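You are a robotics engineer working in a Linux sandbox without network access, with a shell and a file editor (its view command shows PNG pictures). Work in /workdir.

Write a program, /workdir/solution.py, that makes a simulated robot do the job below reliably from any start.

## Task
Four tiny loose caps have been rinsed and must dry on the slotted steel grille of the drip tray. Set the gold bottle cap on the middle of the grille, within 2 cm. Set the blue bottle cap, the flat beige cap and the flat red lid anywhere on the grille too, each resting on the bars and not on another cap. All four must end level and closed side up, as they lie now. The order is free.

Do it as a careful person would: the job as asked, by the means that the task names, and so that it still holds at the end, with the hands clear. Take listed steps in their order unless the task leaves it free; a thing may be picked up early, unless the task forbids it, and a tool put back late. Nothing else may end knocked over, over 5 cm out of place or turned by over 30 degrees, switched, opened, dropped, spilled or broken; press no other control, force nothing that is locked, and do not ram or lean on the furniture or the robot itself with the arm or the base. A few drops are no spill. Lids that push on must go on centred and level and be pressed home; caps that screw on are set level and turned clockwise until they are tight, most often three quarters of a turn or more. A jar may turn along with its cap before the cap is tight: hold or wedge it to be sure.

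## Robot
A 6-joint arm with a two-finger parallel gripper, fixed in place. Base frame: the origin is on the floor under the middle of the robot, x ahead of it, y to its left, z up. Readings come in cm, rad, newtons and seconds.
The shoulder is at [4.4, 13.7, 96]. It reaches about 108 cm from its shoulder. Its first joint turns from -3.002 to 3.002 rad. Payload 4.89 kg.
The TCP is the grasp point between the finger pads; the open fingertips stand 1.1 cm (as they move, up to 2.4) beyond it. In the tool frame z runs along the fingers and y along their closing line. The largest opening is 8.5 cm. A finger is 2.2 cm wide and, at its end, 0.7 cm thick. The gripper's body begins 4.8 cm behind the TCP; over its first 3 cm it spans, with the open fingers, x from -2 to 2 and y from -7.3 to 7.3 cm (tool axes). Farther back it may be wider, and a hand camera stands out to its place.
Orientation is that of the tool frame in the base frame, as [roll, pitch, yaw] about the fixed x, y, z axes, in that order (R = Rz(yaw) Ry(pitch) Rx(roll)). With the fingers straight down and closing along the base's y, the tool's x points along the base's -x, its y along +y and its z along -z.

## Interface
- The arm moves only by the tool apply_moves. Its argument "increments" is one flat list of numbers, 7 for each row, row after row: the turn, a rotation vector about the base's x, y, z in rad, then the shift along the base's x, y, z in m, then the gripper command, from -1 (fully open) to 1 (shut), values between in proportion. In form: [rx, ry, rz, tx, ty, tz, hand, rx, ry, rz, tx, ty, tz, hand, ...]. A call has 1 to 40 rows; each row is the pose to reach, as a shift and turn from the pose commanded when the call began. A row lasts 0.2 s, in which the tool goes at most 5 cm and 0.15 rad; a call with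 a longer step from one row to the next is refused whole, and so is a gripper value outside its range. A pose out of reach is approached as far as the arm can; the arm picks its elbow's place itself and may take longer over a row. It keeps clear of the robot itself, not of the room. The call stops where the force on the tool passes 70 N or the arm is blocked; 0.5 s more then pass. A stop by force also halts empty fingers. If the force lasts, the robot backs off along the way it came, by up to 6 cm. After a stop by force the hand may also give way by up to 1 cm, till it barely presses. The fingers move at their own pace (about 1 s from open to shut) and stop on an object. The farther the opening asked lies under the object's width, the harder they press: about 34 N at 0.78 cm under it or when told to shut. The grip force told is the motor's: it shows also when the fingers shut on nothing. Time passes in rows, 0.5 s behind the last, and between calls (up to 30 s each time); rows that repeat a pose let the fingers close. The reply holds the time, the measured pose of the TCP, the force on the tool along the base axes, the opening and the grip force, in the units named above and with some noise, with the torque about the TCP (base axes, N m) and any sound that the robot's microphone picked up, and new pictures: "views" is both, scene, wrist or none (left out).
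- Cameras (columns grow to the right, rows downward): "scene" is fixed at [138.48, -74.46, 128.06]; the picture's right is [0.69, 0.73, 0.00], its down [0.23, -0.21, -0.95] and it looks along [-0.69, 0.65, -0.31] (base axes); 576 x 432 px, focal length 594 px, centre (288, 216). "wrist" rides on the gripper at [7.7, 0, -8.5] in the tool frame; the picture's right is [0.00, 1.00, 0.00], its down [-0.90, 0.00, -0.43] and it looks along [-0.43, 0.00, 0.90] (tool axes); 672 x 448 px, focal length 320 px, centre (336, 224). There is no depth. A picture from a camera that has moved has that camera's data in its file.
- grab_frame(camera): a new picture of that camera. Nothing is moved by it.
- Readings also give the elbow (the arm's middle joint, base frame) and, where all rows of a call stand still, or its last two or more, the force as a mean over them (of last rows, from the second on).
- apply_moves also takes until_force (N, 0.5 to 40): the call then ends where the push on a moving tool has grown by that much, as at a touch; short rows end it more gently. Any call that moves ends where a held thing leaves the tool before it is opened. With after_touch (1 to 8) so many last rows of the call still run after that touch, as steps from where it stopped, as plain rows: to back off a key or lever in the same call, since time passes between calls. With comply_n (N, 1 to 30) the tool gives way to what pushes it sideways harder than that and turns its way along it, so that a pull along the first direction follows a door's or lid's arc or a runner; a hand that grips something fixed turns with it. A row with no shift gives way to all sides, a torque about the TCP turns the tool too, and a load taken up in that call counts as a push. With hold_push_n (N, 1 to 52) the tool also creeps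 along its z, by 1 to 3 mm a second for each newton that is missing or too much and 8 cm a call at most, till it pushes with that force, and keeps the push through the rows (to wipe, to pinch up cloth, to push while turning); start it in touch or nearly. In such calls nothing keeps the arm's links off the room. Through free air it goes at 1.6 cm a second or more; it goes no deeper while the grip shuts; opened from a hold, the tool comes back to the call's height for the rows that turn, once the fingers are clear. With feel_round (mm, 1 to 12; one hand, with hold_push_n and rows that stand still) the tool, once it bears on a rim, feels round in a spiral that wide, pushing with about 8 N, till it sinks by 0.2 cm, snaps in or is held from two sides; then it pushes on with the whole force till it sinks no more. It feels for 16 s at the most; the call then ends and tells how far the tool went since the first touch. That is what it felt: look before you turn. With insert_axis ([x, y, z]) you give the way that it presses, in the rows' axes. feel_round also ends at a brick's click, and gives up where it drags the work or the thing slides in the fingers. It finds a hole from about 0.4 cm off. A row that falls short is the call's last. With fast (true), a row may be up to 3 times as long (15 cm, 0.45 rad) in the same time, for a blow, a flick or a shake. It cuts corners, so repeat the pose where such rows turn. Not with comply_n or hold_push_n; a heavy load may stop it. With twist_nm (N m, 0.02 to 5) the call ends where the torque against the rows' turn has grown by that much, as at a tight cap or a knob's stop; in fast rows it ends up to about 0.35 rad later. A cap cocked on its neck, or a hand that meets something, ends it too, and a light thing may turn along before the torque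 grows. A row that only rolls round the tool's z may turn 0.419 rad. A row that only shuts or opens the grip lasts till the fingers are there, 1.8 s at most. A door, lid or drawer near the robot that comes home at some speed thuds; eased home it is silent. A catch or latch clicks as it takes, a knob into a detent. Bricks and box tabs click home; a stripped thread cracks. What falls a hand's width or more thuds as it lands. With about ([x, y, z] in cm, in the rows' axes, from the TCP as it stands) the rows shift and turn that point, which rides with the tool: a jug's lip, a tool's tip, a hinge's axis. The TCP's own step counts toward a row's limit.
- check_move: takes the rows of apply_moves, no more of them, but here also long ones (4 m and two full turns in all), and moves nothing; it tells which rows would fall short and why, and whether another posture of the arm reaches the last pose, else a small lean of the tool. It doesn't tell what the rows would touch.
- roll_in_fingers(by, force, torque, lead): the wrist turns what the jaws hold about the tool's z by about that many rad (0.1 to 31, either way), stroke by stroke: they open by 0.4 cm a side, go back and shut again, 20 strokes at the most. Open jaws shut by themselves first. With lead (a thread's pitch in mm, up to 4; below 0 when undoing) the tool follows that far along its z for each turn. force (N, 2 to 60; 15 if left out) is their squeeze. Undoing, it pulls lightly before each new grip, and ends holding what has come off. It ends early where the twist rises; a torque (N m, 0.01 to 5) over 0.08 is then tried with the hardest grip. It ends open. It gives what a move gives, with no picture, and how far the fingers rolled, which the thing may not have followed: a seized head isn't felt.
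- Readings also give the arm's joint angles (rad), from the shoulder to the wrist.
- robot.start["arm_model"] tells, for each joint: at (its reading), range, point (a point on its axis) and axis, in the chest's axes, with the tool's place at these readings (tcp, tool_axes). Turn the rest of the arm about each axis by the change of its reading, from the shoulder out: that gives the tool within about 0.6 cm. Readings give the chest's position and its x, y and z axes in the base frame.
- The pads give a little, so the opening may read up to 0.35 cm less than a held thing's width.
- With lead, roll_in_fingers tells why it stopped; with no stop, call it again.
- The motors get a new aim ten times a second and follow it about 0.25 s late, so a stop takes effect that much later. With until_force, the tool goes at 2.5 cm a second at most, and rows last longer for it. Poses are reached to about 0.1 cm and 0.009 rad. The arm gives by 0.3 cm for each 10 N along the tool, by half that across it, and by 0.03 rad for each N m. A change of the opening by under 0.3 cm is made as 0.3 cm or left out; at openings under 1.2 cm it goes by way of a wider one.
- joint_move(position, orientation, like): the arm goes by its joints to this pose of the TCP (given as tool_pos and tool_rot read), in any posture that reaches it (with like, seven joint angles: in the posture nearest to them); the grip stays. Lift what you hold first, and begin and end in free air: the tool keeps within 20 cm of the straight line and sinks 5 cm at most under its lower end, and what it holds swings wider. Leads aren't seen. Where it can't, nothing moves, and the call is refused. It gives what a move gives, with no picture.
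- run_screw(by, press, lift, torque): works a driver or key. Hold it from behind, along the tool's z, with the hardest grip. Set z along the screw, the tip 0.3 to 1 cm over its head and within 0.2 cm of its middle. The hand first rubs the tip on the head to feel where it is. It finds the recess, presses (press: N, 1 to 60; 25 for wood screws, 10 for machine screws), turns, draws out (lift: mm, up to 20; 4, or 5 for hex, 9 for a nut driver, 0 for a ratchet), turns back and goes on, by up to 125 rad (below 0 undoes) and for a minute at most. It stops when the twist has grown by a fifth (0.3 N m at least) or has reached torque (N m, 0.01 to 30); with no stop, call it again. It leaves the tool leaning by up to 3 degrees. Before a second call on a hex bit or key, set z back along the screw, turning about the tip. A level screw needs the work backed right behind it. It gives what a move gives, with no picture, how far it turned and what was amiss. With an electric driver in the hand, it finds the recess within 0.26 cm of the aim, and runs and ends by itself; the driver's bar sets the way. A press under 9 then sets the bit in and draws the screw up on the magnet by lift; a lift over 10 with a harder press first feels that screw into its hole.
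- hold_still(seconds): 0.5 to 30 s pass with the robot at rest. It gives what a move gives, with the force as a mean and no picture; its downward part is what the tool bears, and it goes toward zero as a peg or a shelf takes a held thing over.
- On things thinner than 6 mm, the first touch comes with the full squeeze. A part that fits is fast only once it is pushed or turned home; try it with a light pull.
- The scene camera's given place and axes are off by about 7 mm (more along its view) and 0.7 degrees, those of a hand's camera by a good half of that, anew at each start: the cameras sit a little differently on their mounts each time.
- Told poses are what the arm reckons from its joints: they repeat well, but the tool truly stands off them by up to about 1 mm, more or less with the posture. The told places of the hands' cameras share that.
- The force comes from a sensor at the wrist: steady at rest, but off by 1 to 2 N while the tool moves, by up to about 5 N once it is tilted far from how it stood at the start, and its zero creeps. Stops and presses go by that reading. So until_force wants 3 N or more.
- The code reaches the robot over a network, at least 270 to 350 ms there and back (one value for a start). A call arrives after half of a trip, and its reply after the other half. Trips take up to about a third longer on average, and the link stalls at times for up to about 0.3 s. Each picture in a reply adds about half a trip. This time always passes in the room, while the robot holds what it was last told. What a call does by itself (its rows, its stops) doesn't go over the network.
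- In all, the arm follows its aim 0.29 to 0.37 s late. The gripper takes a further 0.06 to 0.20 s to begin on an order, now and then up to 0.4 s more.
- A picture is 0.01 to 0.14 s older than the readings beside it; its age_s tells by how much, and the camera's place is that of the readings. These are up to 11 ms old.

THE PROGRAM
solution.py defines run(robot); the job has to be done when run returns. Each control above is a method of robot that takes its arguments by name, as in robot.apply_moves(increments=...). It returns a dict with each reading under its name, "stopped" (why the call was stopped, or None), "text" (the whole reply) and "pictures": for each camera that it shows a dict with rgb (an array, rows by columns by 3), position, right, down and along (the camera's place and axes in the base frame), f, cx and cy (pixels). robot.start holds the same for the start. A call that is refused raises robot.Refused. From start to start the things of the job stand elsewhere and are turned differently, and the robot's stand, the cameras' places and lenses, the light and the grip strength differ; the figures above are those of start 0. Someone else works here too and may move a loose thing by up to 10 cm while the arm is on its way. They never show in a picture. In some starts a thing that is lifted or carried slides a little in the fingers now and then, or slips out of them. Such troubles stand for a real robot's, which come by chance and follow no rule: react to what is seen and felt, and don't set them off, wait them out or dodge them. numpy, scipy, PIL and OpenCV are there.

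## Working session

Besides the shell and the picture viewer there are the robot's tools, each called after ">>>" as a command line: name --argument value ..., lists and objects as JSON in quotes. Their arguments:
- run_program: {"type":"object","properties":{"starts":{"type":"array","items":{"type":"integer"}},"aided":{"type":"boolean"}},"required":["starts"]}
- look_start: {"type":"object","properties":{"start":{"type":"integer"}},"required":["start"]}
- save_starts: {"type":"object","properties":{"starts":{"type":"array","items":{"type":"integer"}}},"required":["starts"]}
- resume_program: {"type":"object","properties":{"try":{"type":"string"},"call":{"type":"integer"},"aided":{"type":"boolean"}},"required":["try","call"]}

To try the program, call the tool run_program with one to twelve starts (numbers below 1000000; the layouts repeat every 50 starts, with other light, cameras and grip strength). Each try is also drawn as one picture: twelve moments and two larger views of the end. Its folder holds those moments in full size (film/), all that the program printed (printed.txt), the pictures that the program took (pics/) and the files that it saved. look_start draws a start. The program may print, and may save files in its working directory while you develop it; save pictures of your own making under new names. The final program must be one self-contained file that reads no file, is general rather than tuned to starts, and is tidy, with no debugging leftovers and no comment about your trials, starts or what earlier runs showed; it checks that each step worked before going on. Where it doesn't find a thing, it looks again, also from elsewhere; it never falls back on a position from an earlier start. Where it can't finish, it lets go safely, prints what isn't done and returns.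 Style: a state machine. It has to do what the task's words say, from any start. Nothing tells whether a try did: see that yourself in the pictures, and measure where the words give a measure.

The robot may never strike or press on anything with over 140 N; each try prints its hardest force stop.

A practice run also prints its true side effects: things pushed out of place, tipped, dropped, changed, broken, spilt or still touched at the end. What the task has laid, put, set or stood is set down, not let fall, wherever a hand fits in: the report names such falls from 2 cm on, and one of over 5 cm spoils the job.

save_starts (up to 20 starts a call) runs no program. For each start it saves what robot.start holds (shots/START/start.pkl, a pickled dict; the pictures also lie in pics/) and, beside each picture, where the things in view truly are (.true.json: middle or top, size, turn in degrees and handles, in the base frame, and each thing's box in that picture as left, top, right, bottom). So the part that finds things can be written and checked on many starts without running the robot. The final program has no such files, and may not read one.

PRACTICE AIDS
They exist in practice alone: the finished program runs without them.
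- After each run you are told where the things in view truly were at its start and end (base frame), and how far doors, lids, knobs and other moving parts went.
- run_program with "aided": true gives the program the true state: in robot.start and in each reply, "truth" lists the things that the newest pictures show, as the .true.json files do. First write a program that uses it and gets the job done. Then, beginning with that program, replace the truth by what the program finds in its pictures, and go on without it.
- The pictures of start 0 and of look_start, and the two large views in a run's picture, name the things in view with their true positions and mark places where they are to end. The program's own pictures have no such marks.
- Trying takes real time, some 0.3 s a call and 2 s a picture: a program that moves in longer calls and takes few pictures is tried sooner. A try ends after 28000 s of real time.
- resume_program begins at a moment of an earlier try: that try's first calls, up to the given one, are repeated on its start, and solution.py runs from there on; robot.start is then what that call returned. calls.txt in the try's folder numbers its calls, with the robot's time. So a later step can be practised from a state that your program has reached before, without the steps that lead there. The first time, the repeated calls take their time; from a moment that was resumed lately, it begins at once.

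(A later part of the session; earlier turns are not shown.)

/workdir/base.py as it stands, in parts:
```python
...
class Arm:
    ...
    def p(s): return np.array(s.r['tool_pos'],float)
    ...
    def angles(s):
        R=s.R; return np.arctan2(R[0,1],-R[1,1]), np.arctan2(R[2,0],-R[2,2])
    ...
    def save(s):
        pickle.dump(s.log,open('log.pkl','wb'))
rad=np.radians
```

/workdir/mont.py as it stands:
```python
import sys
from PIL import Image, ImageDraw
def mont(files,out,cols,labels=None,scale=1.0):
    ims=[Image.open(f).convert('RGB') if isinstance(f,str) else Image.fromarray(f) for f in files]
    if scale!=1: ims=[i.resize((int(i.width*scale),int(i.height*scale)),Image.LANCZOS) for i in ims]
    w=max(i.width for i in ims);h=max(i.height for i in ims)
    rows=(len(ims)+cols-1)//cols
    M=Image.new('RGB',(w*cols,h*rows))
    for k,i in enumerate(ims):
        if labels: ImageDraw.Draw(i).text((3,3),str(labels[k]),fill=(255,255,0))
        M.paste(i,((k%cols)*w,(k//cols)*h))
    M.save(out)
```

```bash
cd /workdir; ls -R runs/003_start0 | head -60; cut -c1-260 runs/003_start0/printed.txt; cat runs/003_start0/calls.txt | head -20 | cut -c1-200
```

```text
runs/003_start0:
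calls.txt
film
film.png
log.pkl
pics
printed.txt
solution.py

runs/003_start0/film:
00_0s.png
01_12s.png
02_19s.png
03_31s.png
04_42s.png
05_55s.png
06_69s.png
07_79s.png
08_94s.png
09_105s.png
10_123s.png
11_132s.png

runs/003_start0/pics:
000_scene.json
000_scene.png
000_wrist.json
000_wrist.png
001_wrist.json
001_wrist.png
002_wrist.json
002_wrist.png
004_wrist.json
004_wrist.png
005_wrist.json
005_wrist.png
007_wrist.json
007_wrist.png
008_scene.json
008_scene.png
008_wrist.json
008_wrist.png
009_scene.json
009_scene.png
009_wrist.json
009_wrist.png
010_wrist.json
010_wrist.png
016_wrist.json
016_wrist.png
022_wrist.json
022_wrist.png
027_wrist.json
027_wrist.png
v0 2.6 [66.03, -8.05, 122.04] [1.7498e+02 1.1000e-01] want [ 66.  -8. 122.] F [-0.7, 0.8, -0.4] w 8.51 0.2 None [-0.358, 0.262, 0.0, 1.072, 1.33, 1.569, -0.271]
time: 2.6
tool_pos: [66.03, -8.05, 122.04]
tool_rot: [3.138, -0.002, 3.054]
contact_force: [-0.7, 0.8, -0.4]
ft_torque: [-0.12, -0.12, 0.01]
gripper_width: 8.51
grasp_force: 0.2
joint angles: [-0.358, 0.262, 0.0, 1.072, 1.33, 1.569, -0.271]
elbow: [16.6, -3.19, 137.01]
joints allow a turn about the tool's z of: [3.316, -2.793]
chest position: [0.03, 0.01, 96.0]
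chest axes: [[1.0, -0.0001, -0.0001], [0.0001, 1.0, 0.0], [0.0001, 0.0, 1.0]]
v1 6.2 [61.97, -7.99, 121.96] [90.03 10.03] want [ 62.  -8. 122.] F [0.2, -0.1, 0.1] w 8.51 0.1 None [-0.45, 0.178, 0.0, 1.168, 1.269, 1.414, 1.114]
v2 9.3 [62.03, 8.02, 122.05] [19.96 24.98] want [ 62.   8. 122.] F [-3.3, 2.3, 0.3] w 8.51 0.1 None [-0.195, -0.087, 0.0, 1.607, 1.897, 1.347, 2.641]
v3 12.0 [61.95, -22.02, 121.96] [ 0.1  24.87] want [ 62. -22. 122.] F [-3.2, 2.0, -0.6] w 8.51 0.0 None [-0.716, 0.01, 0.0, 1.506, 1.854, 1.292, 2.473]
v4 14.4 [84.05, -17.95, 123.97] [-0.13 39.88] want [ 84. -18. 124.] F [-4.6, 3.1, 0.5] w 8.51 0.1 None [-0.485, 0.396, 0.0, 1.14, 2.175, 1.272, 2.756]
v5 16.6 [83.94, 2.0, 124.04] [ 9.95 39.88] want [ 84.   2. 124.] F [-4.3, 2.6, -0.2] w 8.51 0.0 None [-0.225, 0.339, 0.0, 1.223, 2.218, 1.321, 2.827]
g 19.2 [71.02, 6.99, 104.01] [15.08 35.52] want [ 71.   7. 104.] F [-3.9, 2.2, 0.7] w 8.51 0.0 None [-0.201, 0.175, 0.0, 1.916, 2.658, 1.306, 2.758]
pre 22.5 [62.99, -4.99, 98.5] [10.2  -0.29] want [63.  -5.  98.5] F [0.0, 0.4, -0.5] w 8.51 0.0 None [-0.323, 0.223, 0.0, 1.731, 1.95, 1.571, 2.639]
pre2 24.2 [63.02, -5.01, 96.16] [ 9.68 -0.29] want [63.  -5.  96.2] F [-0.6, 0.2, 0.0] w 8.51 0.1 None [-0.323, 0.246, 0.0, 1.768, 2.009, 1.571, 2.648]
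touch 0 -1 31.0 [63.03, -5.02, 94.09] [9.8  0.11] want [63.  -5.  93.3] F [0.5, 0.4, 0.3] w 8.51 0.2 stopped in row 30: the force on the tool changed by as much as was asked; the commanded pose now lies on the row's line, as far along as the tool got [-0.325, 
time: 31.0
tool_pos: [63.03, -5.02, 94.09]
tool_rot: [3.14, -0.002, 0.171]
contact_force: [0.5, 0.4, 0.3]
ft_torque: [-0.01, 0.05, 0.0]
gripper_width: 8.51
grasp_force: 0.2
joint angles: [-0.325, 0.267, 0.0, 1.803, 2.072, 1.571, 2.646]
elbow: [16.81, -2.91, 136.99]
joints allow a turn about the tool's z of: [0.349, -5.585]
chest position: [0.02, 0.01, 96.0]
chest axes: [[1.0, 0.0, 0.0], [0.0, 1.0, 0.0], [0.0, 0.0, 1.0]]
stopped in row 30: the force on the tool changed by as much as was asked; the commanded pose now lies on the row's line, as far along as the tool got
up 32.4 [62.98, -4.97, 98.53] [10.31  0.23] want [63.  -5.  98.5] F [0.1, 0.2, -0.7] w 8.51 0.1 None [-0.323, 0.218, 0.0, 1.74, 1.962, 1.573, 2.639]
pre 34.5 [62.99, -4.97, 98.53] [ 9.91 -0.11] want [63.  -5.  98.5] F [-0.2, 0.4, 0.1] w 5.92 0.1 None [-0.325, 0.222, 0.0, 1.735, 1.953, 1.569, 2.644]
pre2 36.3 [63.06, -5.03, 96.15] [ 9.91 -0.11] want [63.  -5.  96.2] F [0.2, 0.5, 0.0] w 5.92 0.0 None [-0.325, 0.246, 0.0, 1.768, 2.011, 1.569, 2.644]
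touch 0 -0.4 40.8 [62.98, -5.0, 94.92] [9.91 0.23] want [63.  -5.  93.3] F [-0.3, 0.7, 0.7] w 5.92 0.8 stopped in row 18: the force on the tool changed by as much as was asked; the commanded pose now lies on the row's line, as far along as the tool got [-0.323
up 41.9 [62.98, -5.05, 98.52] [10.43 -0.11] want [63.  -5.  98.5] F [0.0, 1.0, -0.2] w 5.92 0.1 None [-0.326, 0.222, 0.0, 1.735, 1.953, 1.569, 2.634]
pre 44.1 [63.05, -5.0, 98.49] [ 9.91 -0.11] want [63.  -5.  98.5] F [-0.7, 1.0, 0.0] w 3.44 0.1 None [-0.325, 0.223, 0.0, 1.731, 1.951, 1.569, 2.644]
pre2 45.8 [62.93, -5.07, 96.17] [9.91 0.23] want [63.  -5.  96.2] F [-0.3, 0.8, 0.0] w 3.44 0.1 None [-0.325, 0.241, 0.0, 1.777, 2.023, 1.573, 2.644]
touch 0 0.2 49.6 [63.02, -4.97, 95.32] [9.91 0.11] want [63.  -5.  93.3] F [0.1, 1.1, 0.4] w 3.44 0.3 stopped in row 15: the force on the tool changed by as much as was asked; the commanded pose now lies on the row's line, as far along as the tool got [-0.323,
up 50.8 [63.0, -4.98, 98.53] [ 9.91 -0.06] want [63.  -5.  98.5] F [0.0, 0.4, -0.3] w 3.44 0.1 None [-0.325, 0.222, 0.0, 1.733, 1.953, 1.569, 2.644]
pre 52.9 [63.01, -4.98, 98.52] [ 9.91 -0.06] want [63.  -5.  98.5] F [-0.2, 0.2, -0.3] w 0.0 24.4 None [-0.325, 0.222, 0.0, 1.733, 1.951, 1.569, 2.644]
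pre2 54.7 [62.97, -5.07, 96.16] [9.91 0.17] want [63.  -5.  96.2] F [-0.2, 0.3, 0.5] w 0.0 25.4 None [-0.325, 0.241, 0.0, 1.777, 2.021, 1.573, 2.644]
touch 0 1 57.8 [62.95, -5.08, 95.39] [9.91 0.17] want [63.  -5.  93.3] F [0.3, 0.5, -0.1] w 0.0 25.3 stopped in row 12: the force on the tool changed by as much as was asked; the commanded pose now lies on the row's line, as far along as the tool got [-0.325, 
up 59.0 [63.0, -4.9, 98.55] [10.43 -0.11] want [63.  -5.  98.5] F [-0.8, 0.4, -0.4] w 0.0 25.4 None [-0.323, 0.222, 0.0, 1.733, 1.951, 1.569, 2.637]
pre 61.5 [63.02, -5.03, 98.49] [ 9.83 19.88] want [63.  -5.  98.5] F [-2.3, 2.0, 0.3] w 8.48 0.1 None [-0.407, 0.098, 0.0, 2.007, 2.398, 1.381, 2.59]
pre2 63.1 [62.98, -5.02, 96.15] [ 9.9  20.11] want [63.  -5.  96.2] F [-1.8, 1.6, 0.7] w 8.48 0.0 None [-0.405, 0.129, 0.0, 2.044, 2.471, 1.384, 2.59]
touch 20 -1 69.0 [62.98, -5.0, 94.39] [ 9.9  19.88] want [63.  -5.  93.3] F [-2.4, 1.3, 1.1] w 8.51 0.4 stopped in row 26: the force on the tool changed by as much as was asked; the commanded pose now lies on the row's line, as far along as the tool got [-0.40
time: 69.0
tool_pos: [62.98, -5.0, 94.39]
tool_rot: [3.141, -0.347, 0.173]
contact_force: [-2.4, 1.3, 1.1]
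ft_torque: [-0.21, -0.34, -0.05]
gripper_width: 8.51
grasp_force: 0.4
joint angles: [-0.407, 0.157, 0.0, 2.063, 2.515, 1.382, 2.59]
elbow: [12.4, -2.01, 138.01]
joints allow a turn about the tool's z of: [0.349, -5.585]
chest position: [0.02, 0.01, 96.0]
chest axes: [[1.0, 0.0, 0.0], [0.0, 1.0, 0.0], [0.0, 0.0, 1.0]]
stopped in row 26: the force on the tool changed by as much as was asked; the commanded pose now lies on the row's line, as far along as the tool got
up 70.4 [63.0, -4.99, 98.47] [ 9.94 20.  ] want [63.  -5.  98.5] F [-2.5, 2.9, 0.2] w 8.51 0.0 None [-0.407, 0.098, 0.0, 2.009, 2.4, 1.382, 2.59]
pre 72.5 [63.0, -5.01, 98.56] [ 9.94 20.  ] want [63.  -5.  98.5] F [-2.6, 2.4, 0.0] w 6.0 0.0 None [-0.407, 0.096, 0.0, 2.007, 2.396, 1.381, 2.59]
pre2 74.1 [62.99, -5.0, 96.21] [10.41 20.11] want [63.  -5.  96.2] F [-2.6, 1.1, 0.2] w 6.0 0.1 None [-0.407, 0.129, 0.0, 2.044, 2.47, 1.382, 2.581]
touch 20 -0.4 78.3 [63.0, -5.02, 95.14] [10.28 20.11] want [63.  -5.  93.3] F [-2.2, 2.0, 0.9] w 6.0 0.0 stopped in row 17: the force on the tool changed by as much as was asked; the commanded pose now lies on the row's line, as far along as the tool got [-0.4
up 79.5 [63.01, -5.0, 98.46] [ 9.79 19.82] want [63.  -5.  98.5] F [-1.9, 1.9, -0.3] w 6.0 0.0 None [-0.407, 0.098, 0.0, 2.005, 2.393, 1.381, 2.594]
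pre 81.6 [63.02, -5.0, 98.48] [ 9.77 20.11] want [63.  -5.  98.5] F [-2.2, 1.7, -0.4] w 3.39 0.0 None [-0.405, 0.096, 0.0, 2.011, 2.405, 1.384, 2.594]
pre2 83.2 [63.01, -4.97, 96.28] [10.28 20.11] want [63.  -5.  96.2] F [-2.7, 1.9, 0.8] w 3.39 0.0 None [-0.407, 0.127, 0.0, 2.042, 2.466, 1.381, 2.583]
touch 20 0.2 86.6 [62.98, -4.96, 95.56] [10.28 20.11] want [63.  -5.  93.3] F [-1.6, 1.7, 0.5] w 3.39 0.0 stopped in row 13: the force on the tool changed by as much as was asked; the commanded pose now lies on the row's line, as far along as the tool got [-0.
up 87.8 [63.02, -5.02, 98.48] [ 9.77 19.71] want [63.  -5.  98.5] F [-2.1, 2.3, -0.3] w 3.39 0.1 None [-0.407, 0.099, 0.0, 2.004, 2.393, 1.381, 2.592]
pre 90.0 [63.03, -5.01, 98.49] [ 9.77 20.11] want [63.  -5.  98.5] F [-1.8, 1.9, -0.3] w 0.0 26.7 None [-0.405, 0.098, 0.0, 2.009, 2.405, 1.384, 2.594]
pre2 91.5 [63.02, -5.02, 96.23] [10.28 20.11] want [63.  -5.  96.2] F [-2.4, 1.7, -0.4] w 0.0 26.4 None [-0.407, 0.129, 0.0, 2.04, 2.466, 1.381, 2.583]
touch 20 1 94.4 [63.0, -4.98, 95.62] [10.28 20.  ] want [63.  -5.  93.3] F [-2.5, 1.2, 0.2] w 0.0 25.9 stopped in row 10: the force on the tool changed by as much as was asked; the commanded pose now lies on the row's line, as far along as the tool got [-0.407
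up 95.5 [63.0, -4.99, 98.5] [ 9.77 20.  ] want [63.  -5.  98.5] F [-2.9, 2.0, 0.1] w 0.0 26.6 None [-0.405, 0.098, 0.0, 2.009, 2.402, 1.384, 2.594]
pre 98.1 [62.95, -5.04, 98.51] [10.19 39.82] want [63.  -5.  98.5] F [-4.4, 3.3, 0.2] w 8.48 0.0 None [-0.508, 0.075, 0.0, 2.244, 2.89, 1.15, 2.585]
pre2 99.6 [63.02, -4.99, 96.22] [10.14 40.11] want [63.  -5.  96.2] F [-4.9, 3.2, 0.3] w 8.48 0.1 None [-0.504, 0.126, 0.0, 2.274, 2.979, 1.154, 2.587]
touch 40 -1 105.4 [63.08, -5.01, 94.56] [10.22 40.11] want [63.  -5.  93.3] F [-4.2, 2.5, 1.0] w 8.51 0.1 stopped in row 25: the force on the tool changed by as much as was asked; the commanded pose now lies on the row's line, as far along as the tool got [-0.
time: 105.4
tool_pos: [63.08, -5.01, 94.56]
tool_rot: [-3.141, -0.7, 0.178]
contact_force: [-4.2, 2.5, 1.0]
ft_torque: [-0.22, -0.46, -0.25]
gripper_width: 8.51
grasp_force: 0.1
joint angles: [-0.504, 0.168, 0.0, 2.288, 3.035, 1.154, 2.587]
elbow: [12.49, -2.81, 137.92]
joints allow a turn about the tool's z of: [0.349, -5.585]
chest position: [0.02, 0.01, 96.0]
chest axes: [[1.0, 0.0, 0.0], [0.0, 1.0, 0.0], [0.0, 0.0, 1.0]]
stopped in row 25: the force on the tool changed by as much as was asked; the commanded pose now lies on the row's line, as far along as the tool got
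up 106.5 [62.89, -4.97, 98.52] [ 9.7  40.11] want [63.  -5.  98.5] F [-4.5, 3.1, 0.1] w 8.48 0.0 None [-0.504, 0.073, 0.0, 2.251, 2.908, 1.159, 2.595]
pre 108.7 [63.02, -4.99, 98.45] [ 9.99 39.76] want [63.  -5.  98.5] F [-4.4, 2.5, 0.6] w 6.0 0.1 None [-0.501, 0.077, 0.0, 2.246, 2.902, 1.161, 2.587]
pre2 110.2 [63.04, -5.03, 96.18] [10.09 40.22] want [63.  -5.  96.2] F [-4.5, 3.2, 0.8] w 6.0 0.1 None [-0.506, 0.127, 0.0, 2.274, 2.983, 1.152, 2.588]
touch 40 -0.4 114.6 [63.03, -5.02, 95.15] [10.01 40.22] want [63.  -5.  93.3] F [-4.7, 3.1, 0.8] w 6.0 0.1 stopped in row 18: the force on the tool changed by as much as was asked; the commanded pose now lies on the row's line, as far along as the tool got [-0
up 115.8 [62.99, -4.97, 98.45] [10.05 39.59] want [63.  -5.  98.5] F [-4.1, 2.9, 0.7] w 6.0 0.1 None [-0.501, 0.075, 0.0, 2.244, 2.894, 1.161, 2.588]
pre 117.9 [63.07, -5.02, 98.55] [10.02 40.39] want [63.  -5.  98.5] F [-4.4, 3.2, 0.7] w 3.39 0.1 None [-0.506, 0.077, 0.0, 2.25, 2.911, 1.152, 2.588]
pre2 119.5 [62.95, -5.04, 96.22] [10.03 39.71] want [63.  -5.  96.2] F [-4.4, 3.0, 0.5] w 3.39 0.1 None [-0.504, 0.124, 0.0, 2.272, 2.971, 1.159, 2.587]
touch 40 0.2 122.8 [62.92, -5.05, 95.49] [ 9.97 39.71] want [63.  -5.  93.3] F [-4.6, 2.7, 0.9] w 3.39 0.2 stopped in row 13: the force on the tool changed by as much as was asked; the commanded pose now lies on the row's line, as far along as the tool got [-0
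up 124.0 [63.05, -4.91, 98.5] [ 9.97 40.11] want [63.  -5.  98.5] F [-5.0, 3.5, 0.0] w 3.39 0.1 None [-0.504, 0.077, 0.0, 2.248, 2.902, 1.152, 2.592]
pre 126.2 [62.97, -4.95, 98.5] [ 9.97 40.11] want [63.  -5.  98.5] F [-5.4, 3.4, 0.2] w 0.0 26.9 None [-0.506, 0.075, 0.0, 2.25, 2.902, 1.15, 2.588]
pre2 127.7 [62.99, -5.08, 96.2] [ 9.99 39.99] want [63.  -5.  96.2] F [-5.1, 3.1, 1.5] w 0.0 26.6 None [-0.504, 0.126, 0.0, 2.274, 2.981, 1.157, 2.585]
touch 40 1 131.0 [62.96, -5.09, 95.53] [ 9.99 39.99] want [63.  -5.  93.3] F [-4.4, 3.2, 2.4] w 0.0 26.8 stopped in row 12: the force on the tool changed by as much as was asked; the commanded pose now lies on the row's line, as far along as the tool got [-0.5
up 132.2 [63.03, -5.04, 98.44] [10.02 40.11] want [63.  -5.  98.5] F [-4.9, 3.3, 0.2] w 0.0 26.7 None [-0.508, 0.079, 0.0, 2.248, 2.901, 1.147, 2.588]
1 2.6 s apply_moves
2 6.2 s apply_moves
3 9.3 s apply_moves
4 12.0 s apply_moves
5 14.4 s apply_moves
6 16.6 s apply_moves
7 19.2 s apply_moves
8 22.5 s apply_moves
9 24.2 s apply_moves
10 31.0 s apply_moves
11 32.4 s apply_moves
12 34.5 s apply_moves
13 36.3 s apply_moves
14 40.8 s apply_moves
15 41.9 s apply_moves
16 44.1 s apply_moves
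17 45.8 s apply_moves
18 49.6 s apply_moves
19 50.8 s apply_moves
20 52.9 s apply_moves
```

View /workdir/runs/003_start0/film.png

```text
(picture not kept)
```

```bash
cd /workdir; python -c "
from mont import mont
import glob
mont(sorted(glob.glob('runs/003_start0/pics/*wrist.png')),'v/a.png',3)
"
```

```text
(no output)
```

View /workdir/v/a.png

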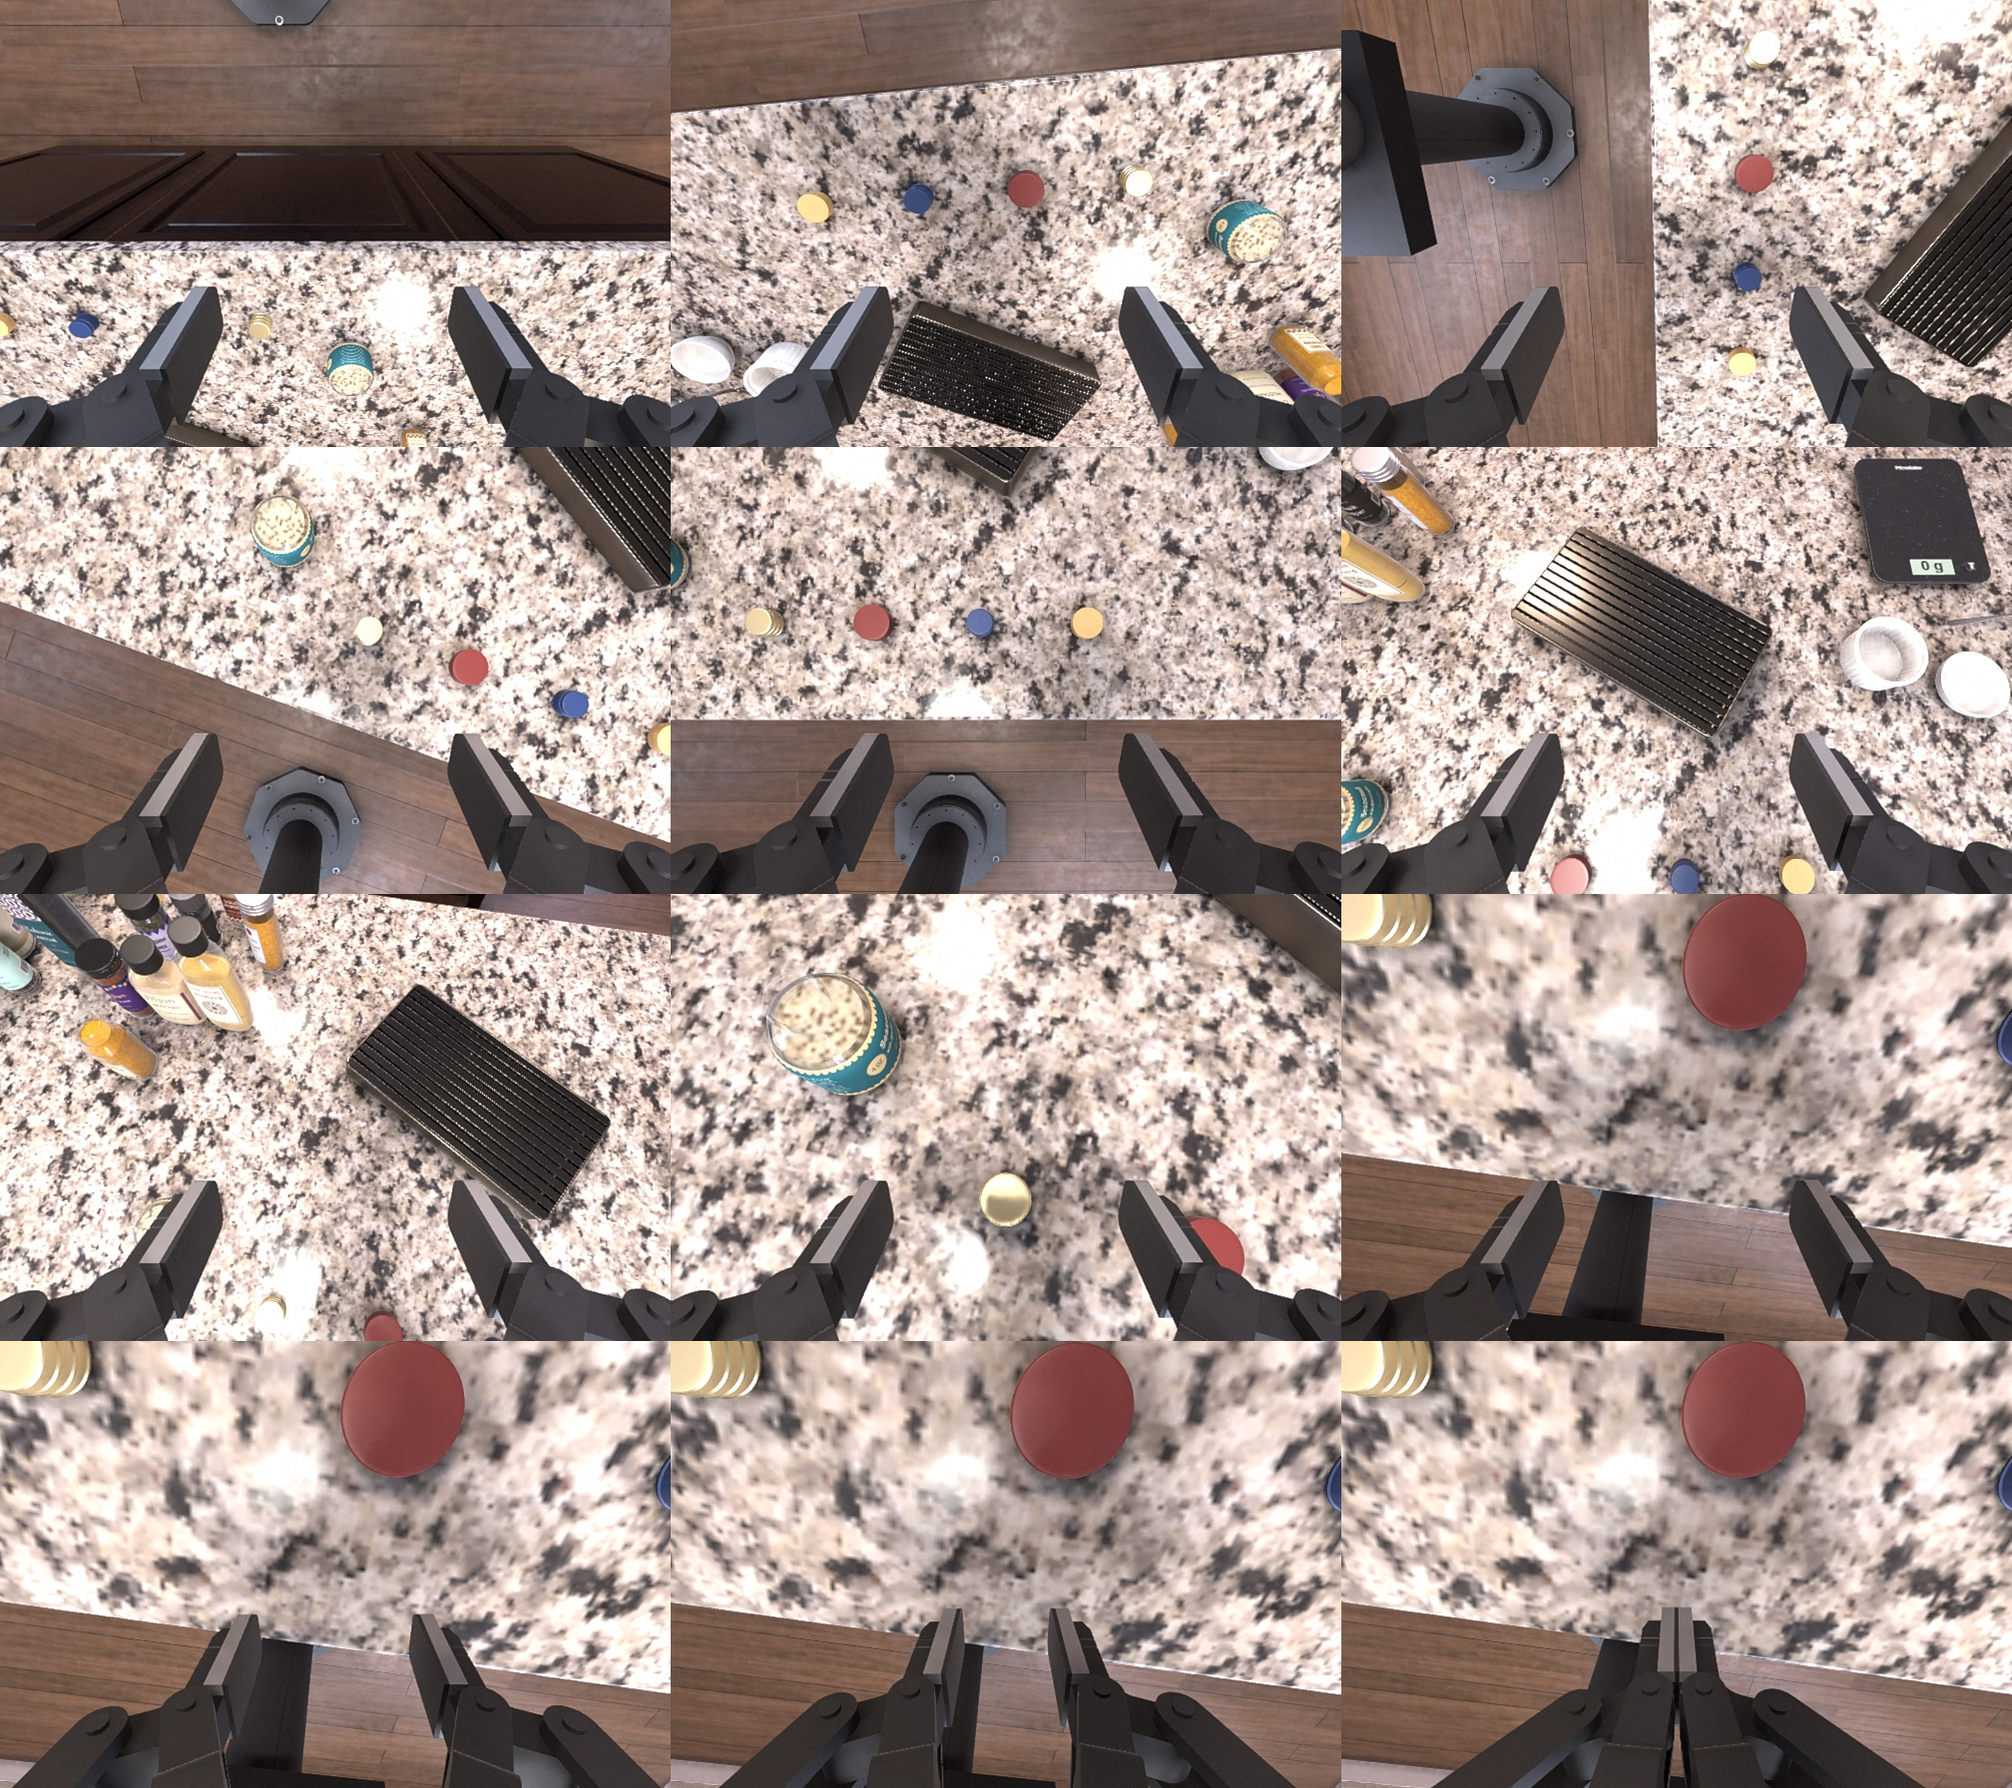

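```bash
cd /workdir; sed -i "s/print(tag,s.r\['time'\].*/print(tag,s.r['time'],s.r['tool_pos'],np.degrees(s.angles()).round(1),'F',s.r['contact_force'],'w',s.r['gripper_width'],s.r['grasp_force'],(s.r['stopped'] or '')[:90],[l for l in s.r['text'].split('\\\\n')[12:] if not l.startswith(('chest','stopped'))])/" base.py; cat base.py > solution.py; cat >> solution.py <<'E'
import itertools
NAMES={'gold':'olive oil bottle cap','blue':'white wine vinegar bottle cap','red':'curry powder jar lid','beige':'seasoned salt jar cap'}
def tip(w): return np.interp(w,[0,3.44,4.7,5.92,7.2,8.51],[2.39,2.32,2.16,1.92,1.57,1.09])
def cmd(w): return 1-2*w/8.5
def radial(p): return np.arctan2(p[1],p[0]-6)
def tilt_for(p):
    r=np.hypot(p[0]-6,p[1])+6
    return rad(np.interp(r+1.0,[100,104,106,108,109.5,111,112],[20,25,30,35,40,45,50]))
def run(robot):
    a=Arm(robot); T={}
    def go(*x,**k):
        r=a.go(*x,**k)
        if k.get('views'):
            tr=r['truth']
            for t in (tr['things'] if isinstance(tr,dict) else tr):
                o=T.get(t['name'])
                if o and np.linalg.norm(np.subtract(o['centre'],t['centre']))>.3: print('   MOVED',t['name'],o['centre'],t['centre'],t['tilt'])
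                T[t['name']]=t
        return r
    try:
        go([66,-5,124],rad(175),0,tag='v0',views='wrist')
        go([72,-5,124],rad(90),rad(15),tag='v1',views='wrist')
        go([62,10,124],rad(20),rad(32),tag='v2',views='wrist')
        go([62,-22,124],rad(0),rad(32),tag='v3',views='wrist')
        go([84,-20,124],rad(0),rad(40),tag='v4',views='wrist')
        go([84,4,124],rad(10),rad(40),tag='v5',views='wrist')
        tr=T['drip tray'];c=np.array(tr['centre'][:2]);y=rad(tr['yaw']);U=np.array([[np.cos(y),np.sin(y)],[-np.sin(y),np.cos(y)]])
        cand=[c+np.array([u,v])@U for u in np.arange(-11,11.1,1.375) for v in (-4,0,4)]
        def score(t):
            P=[c,*t];d=min(np.linalg.norm(p-q) for p,q in itertools.combinations(P,2))
            return min(d,8)*3-sum(np.degrees(tilt_for(p))/10+max(0,np.hypot(p[0]-6,p[1])-103)*5 for p in t)
        spots=sorted(max(itertools.combinations(cand,3),key=score),key=lambda p:-np.hypot(p[0]-6,p[1]))
        for name,spot in zip(('gold','blue','red','beige'),[c]+spots):
          for attempt in range(3):
            t=T[NAMES[name]];D=t['size'][0];th=tilt_for(spot)
            def pose(xy,z):
                psi=radial(xy)+rad(8);f=-1.1*np.cos(th)+tip(D)*np.sin(th)+.5*np.cos(2*th)
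                return [xy[0]-f*np.cos(psi),xy[1]-f*np.sin(psi),z+1.1*np.sin(th)+tip(D)*np.cos(th)],psi,th
            xy=np.array(t['centre'][:2])
            go(*pose(xy-[3,0],93+12),tag=name+' hover',views='wrist',hand=cmd(D+2.4))
            xy=np.array(T[NAMES[name]]['centre'][:2])
            go(*pose(xy,93+4.5),tag=name+' near',views='wrist')
            if np.linalg.norm(xy-T[NAMES[name]]['centre'][:2])>.3: continue
            zc=T[NAMES[name]]['foot_top_z'][0]
            go(*pose(xy,zc+.3),tag=name+' down',step=.5,until_force=6,views='wrist')
            if np.linalg.norm(xy-T[NAMES[name]]['centre'][:2])>.3:
                go(*pose(xy,93+6),tag='up');continue
            go(a.p,tag=name+' close',hand=cmd(D-.6),hold=4)
            go(*pose(xy,93+5),tag=name+' lift',step=1.5,views='wrist')
            r=go(*pose(spot,96.7+1.3),tag=name+' carry',step=2.5,views='wrist')
            if r['stopped']:
                go(a.p+[0,0,10],tag='lost',views='both');continue
            go(*pose(spot,96.7-.3),tag=name+' touch',step=.08,until_force=3)
            go(a.p,tag=name+' open',hand=cmd(D+1.4),hold=3,views='wrist')
            psi=a.angles()[0]
            go(a.p+[-4*np.cos(psi),-4*np.sin(psi),12],tag=name+' away',step=2,views='wrist')
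            break
        go([84,-10,120],rad(5),rad(40),tag='end',views='both',hand=-1)
        for n in NAMES.values(): print(T[n])
    finally:
        a.save()
E
```

```text
(no output)
```

>>> run_program --starts '[0,20,17]' --aided true

```text
start 0: the program ran to its end; ended at 121 s after 43 calls; force stops 0; side effects: none; picture: runs/004_start0/film.png
truly, at the start (base frame, cm): olive oil bottle cap middle [71.0, 7.0, 94.1], turned -90.0 degrees; drip tray middle [101.2, -13.6, 94.8], turned 59.0 degrees; seasoned salt jar cap middle [71.0, -32.0, 93.6], turned -90.0 degrees; white wine vinegar bottle cap middle [71.0, -19.0, 94.0], turned -90.0 degrees; curry powder jar lid middle [71.0, -6.0, 93.7], turned -90.0 degrees; seasoned salt jar middle [78.3, 20.3, 96.5], turned 10.0 degrees
truly, at the end (base frame, cm): olive oil bottle cap middle [101.2, -13.7, 97.8], turned -103.0 degrees; drip tray middle [101.2, -13.6, 94.8], turned 59.0 degrees; seasoned salt jar cap middle [92.1, -21.1, 97.3], turned -78.0 degrees; white wine vinegar bottle cap middle [99.0, -25.2, 97.7], turned -88.0 degrees; curry powder jar lid middle [102.1, -4.5, 97.4], turned -87.0 degrees; seasoned salt jar middle [78.3, 20.3, 96.5], turned 10.0 degrees; stone ground mustard bottle cap middle [107.7, 21.0, 108.6], turned -92.0 degrees; stone ground mustard bottle middle [107.7, 21.0, 101.1], turned -92.0 degrees
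4.48 19.6  []
red lift 81.1 [70.73, -6.0, 100.45] [ 2.6 23.7] F [-2.9, 2.6, -0.3] w 4.48 19.8  []
   MOVED curry powder jar lid [71.0, -6.0, 93.7] [70.9, -6.0, 98.5] 1
red carry 84.9 [101.81, -4.43, 100.44] [ 5.2 24.1] F [-3.1, 2.1, -0.4] w 4.48 19.7  []
   MOVED curry powder jar lid [70.9, -6.0, 98.5] [102.1, -4.5, 98.5] 0
red touch 89.2 [101.85, -4.5, 99.41] [ 5.7 24. ] F [-2.4, 2.5, 0.4] w 4.48 19.8 stopped in row 17: the force on the tool changed by as much as was asked; the commanded po []
red open 91.0 [101.85, -4.5, 99.42] [ 5.7 24. ] F [-2.7, 2.3, 0.0] w 5.89 0.0  []
   MOVED curry powder jar lid [102.1, -4.5, 98.5] [102.1, -4.5, 97.4] 0
red away 93.5 [97.86, -4.92, 111.41] [ 5.5 24. ] F [-2.6, 1.8, -0.1] w 5.89 0.0  []
beige hover 97.0 [67.84, -31.97, 107.49] [-19.4  20. ] F [-2.1, 2.7, 0.0] w 6.21 0.1  []
beige near 98.7 [70.94, -31.93, 99.98] [-18.3  19.9] F [-1.8, 1.4, -0.1] w 6.21 0.1  []
beige down 101.6 [70.88, -32.04, 95.91] [-18.3  19.8] F [-2.6, 1.6, -0.3] w 6.21 0.1  []
beige close 104.4 [70.86, -32.02, 95.82] [-18.3  19.8] F [-1.8, 1.4, 0.2] w 3.76 19.7  []
beige lift 106.2 [70.89, -31.89, 100.52] [-17.7  20. ] F [-2.1, 1.9, -0.5] w 3.76 19.6  []
   MOVED seasoned salt jar cap [71.0, -32.0, 93.6] [71.0, -32.0, 98.4] 1
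beige carry 109.5 [91.92, -20.94, 100.46] [-6. 20.] F [-2.9, 1.7, 0.0] w 3.76 19.1  []
   MOVED seasoned salt jar cap [71.0, -32.0, 98.4] [92.0, -21.1, 98.3] 0
beige touch 113.8 [91.97, -21.04, 99.52] [-5.5 20.1] F [-2.7, 2.4, 1.0] w 3.76 19.8 stopped in row 17: the force on the tool changed by as much as was asked; the commanded po []
beige open 115.6 [91.97, -21.04, 99.52] [-5.5 20.1] F [-2.4, 1.9, 0.3] w 5.2 0.0  []
   MOVED seasoned salt jar cap [92.0, -21.1, 98.3] [92.1, -21.1, 97.3] 0
beige away 118.1 [88.0, -20.6, 111.49] [-5.5 20.1] F [-2.8, 2.1, -0.7] w 5.2 0.1  []
end 120.1 [83.97, -10.04, 120.02] [ 4.8 40.1] F [-4.3, 3.6, -0.1] w 8.48 0.0  []
{'name': 'olive oil bottle cap', 'centre': [101.2, -13.7, 97.8], 'size': [3.3, 3.3, 2.2], 'yaw': -103.0, 'tilt': 0, 'foot_top_z': [96.7, 98.9]}
{'name': 'white wine vinegar bottle cap', 'centre': [99.0, -25.2, 97.7], 'size': [3.3, 3.2, 2.0], 'yaw': -88.0, 'tilt': 0, 'foot_top_z': [96.7, 98.7]}
{'name': 'curry powder jar lid', 'centre': [102.1, -4.5, 97.4], 'size': [4.5, 4.4, 1.4], 'yaw': -87.0, 'tilt': 0, 'foot_top_z': [96.7, 98.1]}
{'name': 'seasoned salt jar cap', 'centre': [92.1, -21.1, 97.3], 'size': [3.8, 3.7, 1.3], 'yaw': -78.0, 'tilt': 0, 'foot_top_z': [96.7, 98.0]}

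start 20: the program ran to its end; ended at 120 s after 43 calls; force stops 0; side effects: none; picture: runs/004_start20/film.png
truly, at the start (base frame, cm): olive oil bottle cap middle [71.0, 17.0, 94.1], turned -90.0 degrees; drip tray middle [107.5, -11.9, 94.8], turned -4.0 degrees; seasoned salt jar cap middle [71.0, -22.0, 93.6], turned -90.0 degrees; white wine vinegar bottle cap middle [71.0, -9.0, 94.0], turned -90.0 degrees; curry powder jar lid middle [71.0, 4.0, 93.7], turned -90.0 degrees
truly, at the end (base frame, cm): olive oil bottle cap middle [107.6, -11.9, 97.8], turned -111.0 degrees; drip tray middle [107.5, -11.9, 94.8], turned -4.0 degrees; seasoned salt jar cap middle [96.6, -11.2, 97.3], turned -77.0 degrees; white wine vinegar bottle cap middle [101.8, -15.5, 97.7], turned -91.0 degrees; curry powder jar lid middle [102.3, -7.5, 97.4], turned -98.0 degrees; ramekin middle [97.0, -35.0, 95.3], turned -90.0 degrees; curry powder jar middle [91.5, 21.5, 98.5], turned -170.0 degrees
w 4.4 17.7  []
red lift 81.0 [70.75, 3.98, 100.48] [11.4 24.6] F [-0.5, 0.4, -0.9] w 4.4 18.1  []
   MOVED curry powder jar lid [71.0, 4.0, 93.7] [71.0, 4.0, 98.5] 0
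red carry 85.0 [102.08, -7.54, 100.45] [ 3.6 24.1] F [-0.7, 1.3, -1.2] w 4.4 17.9  []
   MOVED curry powder jar lid [71.0, 4.0, 98.5] [102.3, -7.5, 98.5] 0
red touch 89.3 [102.09, -7.55, 99.42] [ 3.7 24.4] F [-0.1, 0.5, 0.6] w 4.4 17.4 stopped in row 17: the force on the tool changed by as much as was asked; the commanded po []
red open 91.2 [102.09, -7.54, 99.42] [ 3.7 24.4] F [-0.3, 1.0, -0.1] w 5.92 0.0  []
   MOVED curry powder jar lid [102.3, -7.5, 98.5] [102.3, -7.5, 97.4] 0
red away 93.8 [98.02, -7.81, 111.43] [ 3.7 24.4] F [-0.3, 0.7, -1.4] w 5.92 0.0  []
beige hover 96.8 [67.89, -21.91, 107.52] [-11.5  20.4] F [0.7, 0.9, -0.4] w 6.2 0.1  []
beige near 98.6 [70.91, -21.94, 99.98] [-11.   19.8] F [-0.4, 1.2, -0.3] w 6.2 0.0  []
beige down 101.5 [70.85, -22.06, 95.84] [-10.6  20.1] F [-0.3, 0.4, 0.3] w 6.2 0.1  []
beige close 104.3 [70.85, -22.04, 95.85] [-10.6  20. ] F [0.3, 0.9, -0.2] w 3.72 17.5  []
beige lift 106.1 [70.87, -21.98, 100.53] [-10.6  20.1] F [-0.5, 1.0, -0.7] w 3.72 17.6  []
   MOVED seasoned salt jar cap [71.0, -22.0, 93.6] [71.1, -22.0, 98.4] 0
beige carry 109.7 [96.41, -11.15, 100.48] [ 1. 20.] F [-0.8, 1.1, -0.6] w 3.72 18.1  []
   MOVED seasoned salt jar cap [71.1, -22.0, 98.4] [96.6, -11.1, 98.3] 0
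beige touch 113.8 [96.39, -11.16, 99.54] [ 1.1 20. ] F [-0.2, 0.6, 0.9] w 3.72 18.1 stopped in row 16: the force on the tool changed by as much as was asked; the commanded po []
beige open 115.6 [96.39, -11.16, 99.54] [ 1.1 20. ] F [-0.2, 0.7, 0.1] w 5.24 0.0  []
   MOVED seasoned salt jar cap [96.6, -11.1, 98.3] [96.6, -11.2, 97.3] 0
beige away 118.2 [92.36, -11.19, 111.54] [ 1.1 20.1] F [-0.4, 0.3, -0.6] w 5.24 0.1  []
end 120.0 [84.02, -10.01, 120.03] [ 4.4 39.9] F [-1.0, 0.5, -1.2] w 8.52 0.0  []
{'name': 'olive oil bottle cap', 'centre': [107.6, -11.9, 97.8], 'size': [3.3, 3.3, 2.2], 'yaw': -111.0, 'tilt': 0, 'foot_top_z': [96.7, 98.9]}
{'name': 'white wine vinegar bottle cap', 'centre': [101.8, -15.5, 97.7], 'size': [3.3, 3.2, 2.0], 'yaw': -91.0, 'tilt': 0, 'foot_top_z': [96.7, 98.7]}
{'name': 'curry powder jar lid', 'centre': [102.3, -7.5, 97.4], 'size': [4.5, 4.4, 1.4], 'yaw': -98.0, 'tilt': 0, 'foot_top_z': [96.7, 98.1]}
{'name': 'seasoned salt jar cap', 'centre': [96.6, -11.2, 97.3], 'size': [3.8, 3.7, 1.3], 'yaw': -77.0, 'tilt': 0, 'foot_top_z': [96.7, 98.0]}

start 17: the program ran to its end; ended at 118 s after 43 calls; force stops 0; side effects: none; picture: runs/004_start17/film.png
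truly, at the start (base frame, cm): olive oil bottle cap middle [71.0, 17.0, 94.1], turned -90.0 degrees; drip tray middle [105.5, 1.8, 94.8], turned 102.0 degrees; seasoned salt jar cap middle [71.0, -22.0, 93.6], turned -90.0 degrees; white wine vinegar bottle cap middle [71.0, -9.0, 94.0], turned -90.0 degrees; curry powder jar lid middle [71.0, 4.0, 93.7], turned -90.0 degrees
truly, at the end (base frame, cm): olive oil bottle cap middle [105.6, 1.9, 97.8], turned -103.0 degrees; drip tray middle [105.5, 1.8, 94.8], turned 102.0 degrees; seasoned salt jar cap middle [99.4, 11.8, 97.3], turned -63.0 degrees; white wine vinegar bottle cap middle [107.1, 13.4, 97.7], turned -75.0 degrees; curry powder jar lid middle [103.3, -7.1, 97.4], turned -98.0 degrees; curry powder jar middle [87.2, 17.5, 98.5], turned 66.0 degrees; ramekin middle [97.0, -35.0, 95.3], turned -90.0 degrees; seasoned salt jar middle [90.1, 26.9, 96.5], turned -42.0 degrees
truly, parts that move: grinder head turns from 0 (shut) to 360 (open) degrees: -0 at the start, -0 to -0 on the way, -0 at the end
0, -0.9] w 4.37 21.0  []
red lift 78.1 [70.65, 3.97, 100.43] [11.2 26.5] F [0.2, 0.0, -1.7] w 4.37 21.4  []
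   MOVED curry powder jar lid [71.0, 4.0, 93.7] [70.9, 4.0, 98.4] 0
red carry 82.1 [103.06, -7.17, 100.42] [ 4.2 26.5] F [0.5, -0.1, -1.4] w 4.37 20.8  []
   MOVED curry powder jar lid [70.9, 4.0, 98.4] [103.3, -7.1, 98.4] 0
red touch 86.4 [103.05, -7.17, 99.5] [ 3.9 26.5] F [0.0, 0.0, -0.2] w 4.37 21.4 stopped in row 16: the force on the tool changed by as much as was asked; the commanded po []
red open 88.1 [103.05, -7.17, 99.5] [ 3.9 26.5] F [0.0, -0.1, -0.9] w 5.93 0.0  []
   MOVED curry powder jar lid [103.3, -7.1, 98.4] [103.3, -7.1, 97.4] 0
red away 90.6 [99.01, -7.39, 111.52] [ 4.  26.5] F [0.5, 0.2, -0.9] w 5.93 0.0  []
beige hover 93.5 [67.78, -21.96, 107.47] [-11.8  21.4] F [0.5, -0.5, -1.0] w 6.2 0.0  []
beige near 95.2 [70.95, -21.95, 100.07] [-10.7  21. ] F [0.4, -0.6, -0.7] w 6.2 0.0  []
beige down 98.0 [70.86, -22.01, 95.79] [-10.9  21.2] F [0.7, -0.6, -0.4] w 6.2 0.0  []
beige close 100.6 [70.85, -21.97, 95.82] [-10.8  21.4] F [0.5, -0.3, -0.4] w 3.71 21.5  []
beige lift 102.3 [70.79, -21.92, 100.52] [-10.8  21.3] F [0.3, -0.6, -1.0] w 3.71 21.5  []
   MOVED seasoned salt jar cap [71.0, -22.0, 93.6] [70.9, -21.9, 98.4] 0
beige carry 107.0 [99.13, 11.62, 100.54] [15.4 21.3] F [-0.3, 0.2, -1.4] w 3.71 21.0  []
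   MOVED seasoned salt jar cap [70.9, -21.9, 98.4] [99.3, 11.7, 98.4] 0
beige touch 111.3 [99.13, 11.62, 99.53] [15.4 21.3] F [0.4, 0.4, -0.3] w 3.71 21.3 stopped in row 17: the force on the tool changed by as much as was asked; the commanded po []
beige open 113.0 [99.21, 11.69, 99.5] [15.4 21.3] F [0.5, 0.2, -1.0] w 5.23 0.1  []
   MOVED seasoned salt jar cap [99.3, 11.7, 98.4] [99.4, 11.8, 97.3] 0
beige away 115.5 [95.29, 10.55, 111.51] [15.4 21.4] F [0.5, -0.1, -1.4] w 5.23 0.1  []
end 117.9 [83.95, -9.98, 119.95] [ 4.6 40. ] F [0.9, -0.2, -1.8] w 8.5 0.0  []
{'name': 'olive oil bottle cap', 'centre': [105.6, 1.9, 97.8], 'size': [3.3, 3.3, 2.2], 'yaw': -103.0, 'tilt': 0, 'foot_top_z': [96.7, 98.9]}
{'name': 'white wine vinegar bottle cap', 'centre': [107.1, 13.4, 97.7], 'size': [3.3, 3.2, 2.0], 'yaw': -75.0, 'tilt': 0, 'foot_top_z': [96.7, 98.7]}
{'name': 'curry powder jar lid', 'centre': [103.3, -7.1, 97.4], 'size': [4.5, 4.4, 1.4], 'yaw': -98.0, 'tilt': 0, 'foot_top_z': [96.7, 98.1]}
{'name': 'seasoned salt jar cap', 'centre': [99.4, 11.8, 97.3], 'size': [3.8, 3.7, 1.3], 'yaw': -63.0, 'tilt': 0, 'foot_top_z': [96.7, 98.0]}
```

```bash
cd /workdir; sed -i "s/^def run(robot):/_f=open('trace.txt','w');_p=print\ndef print(*a): _p(*a,file=_f,flush=True)\ndef run(robot):/" solution.py; cp solution.py aided.py; grep gold runs/004_start20/printed.txt
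```

```text
gold hover 20.2 [67.29, 16.71, 107.53] [23.6 39.2] F [-0.3, 0.4, -1.3] w 5.72 0.1  []
gold near 21.9 [70.41, 16.7, 99.97] [22.7 39. ] F [-0.5, 0.1, -1.1] w 5.72 0.1  []
gold down 24.9 [70.27, 16.72, 95.75] [22.7 39. ] F [-0.4, 0.4, -1.2] w 5.72 0.1  []
gold close 27.7 [70.27, 16.72, 95.75] [22.7 39.1] F [-0.3, 0.9, -1.2] w 3.32 23.8  []
gold lift 29.5 [70.36, 16.74, 100.58] [22.6 39. ] F [0.0, 0.6, -1.2] w 3.32 24.1  []
gold carry 34.5 [106.77, -11.93, 100.47] [ 1.3 38.8] F [-0.5, 0.8, -0.7] w 3.32 23.9  []
gold touch 38.9 [106.79, -11.92, 99.48] [ 1.3 38.8] F [0.1, 1.6, 0.4] w 3.32 23.6 stopped in row 16: the force on the tool changed by as much as was asked; the commanded po []
gold open 41.0 [106.79, -11.92, 99.48] [ 1.3 38.8] F [0.0, 1.3, -0.4] w 4.72 0.0  []
gold away 43.6 [102.82, -12.01, 111.42] [ 1.3 38.8] F [-0.4, 0.7, -0.9] w 4.72 0.0  []
```

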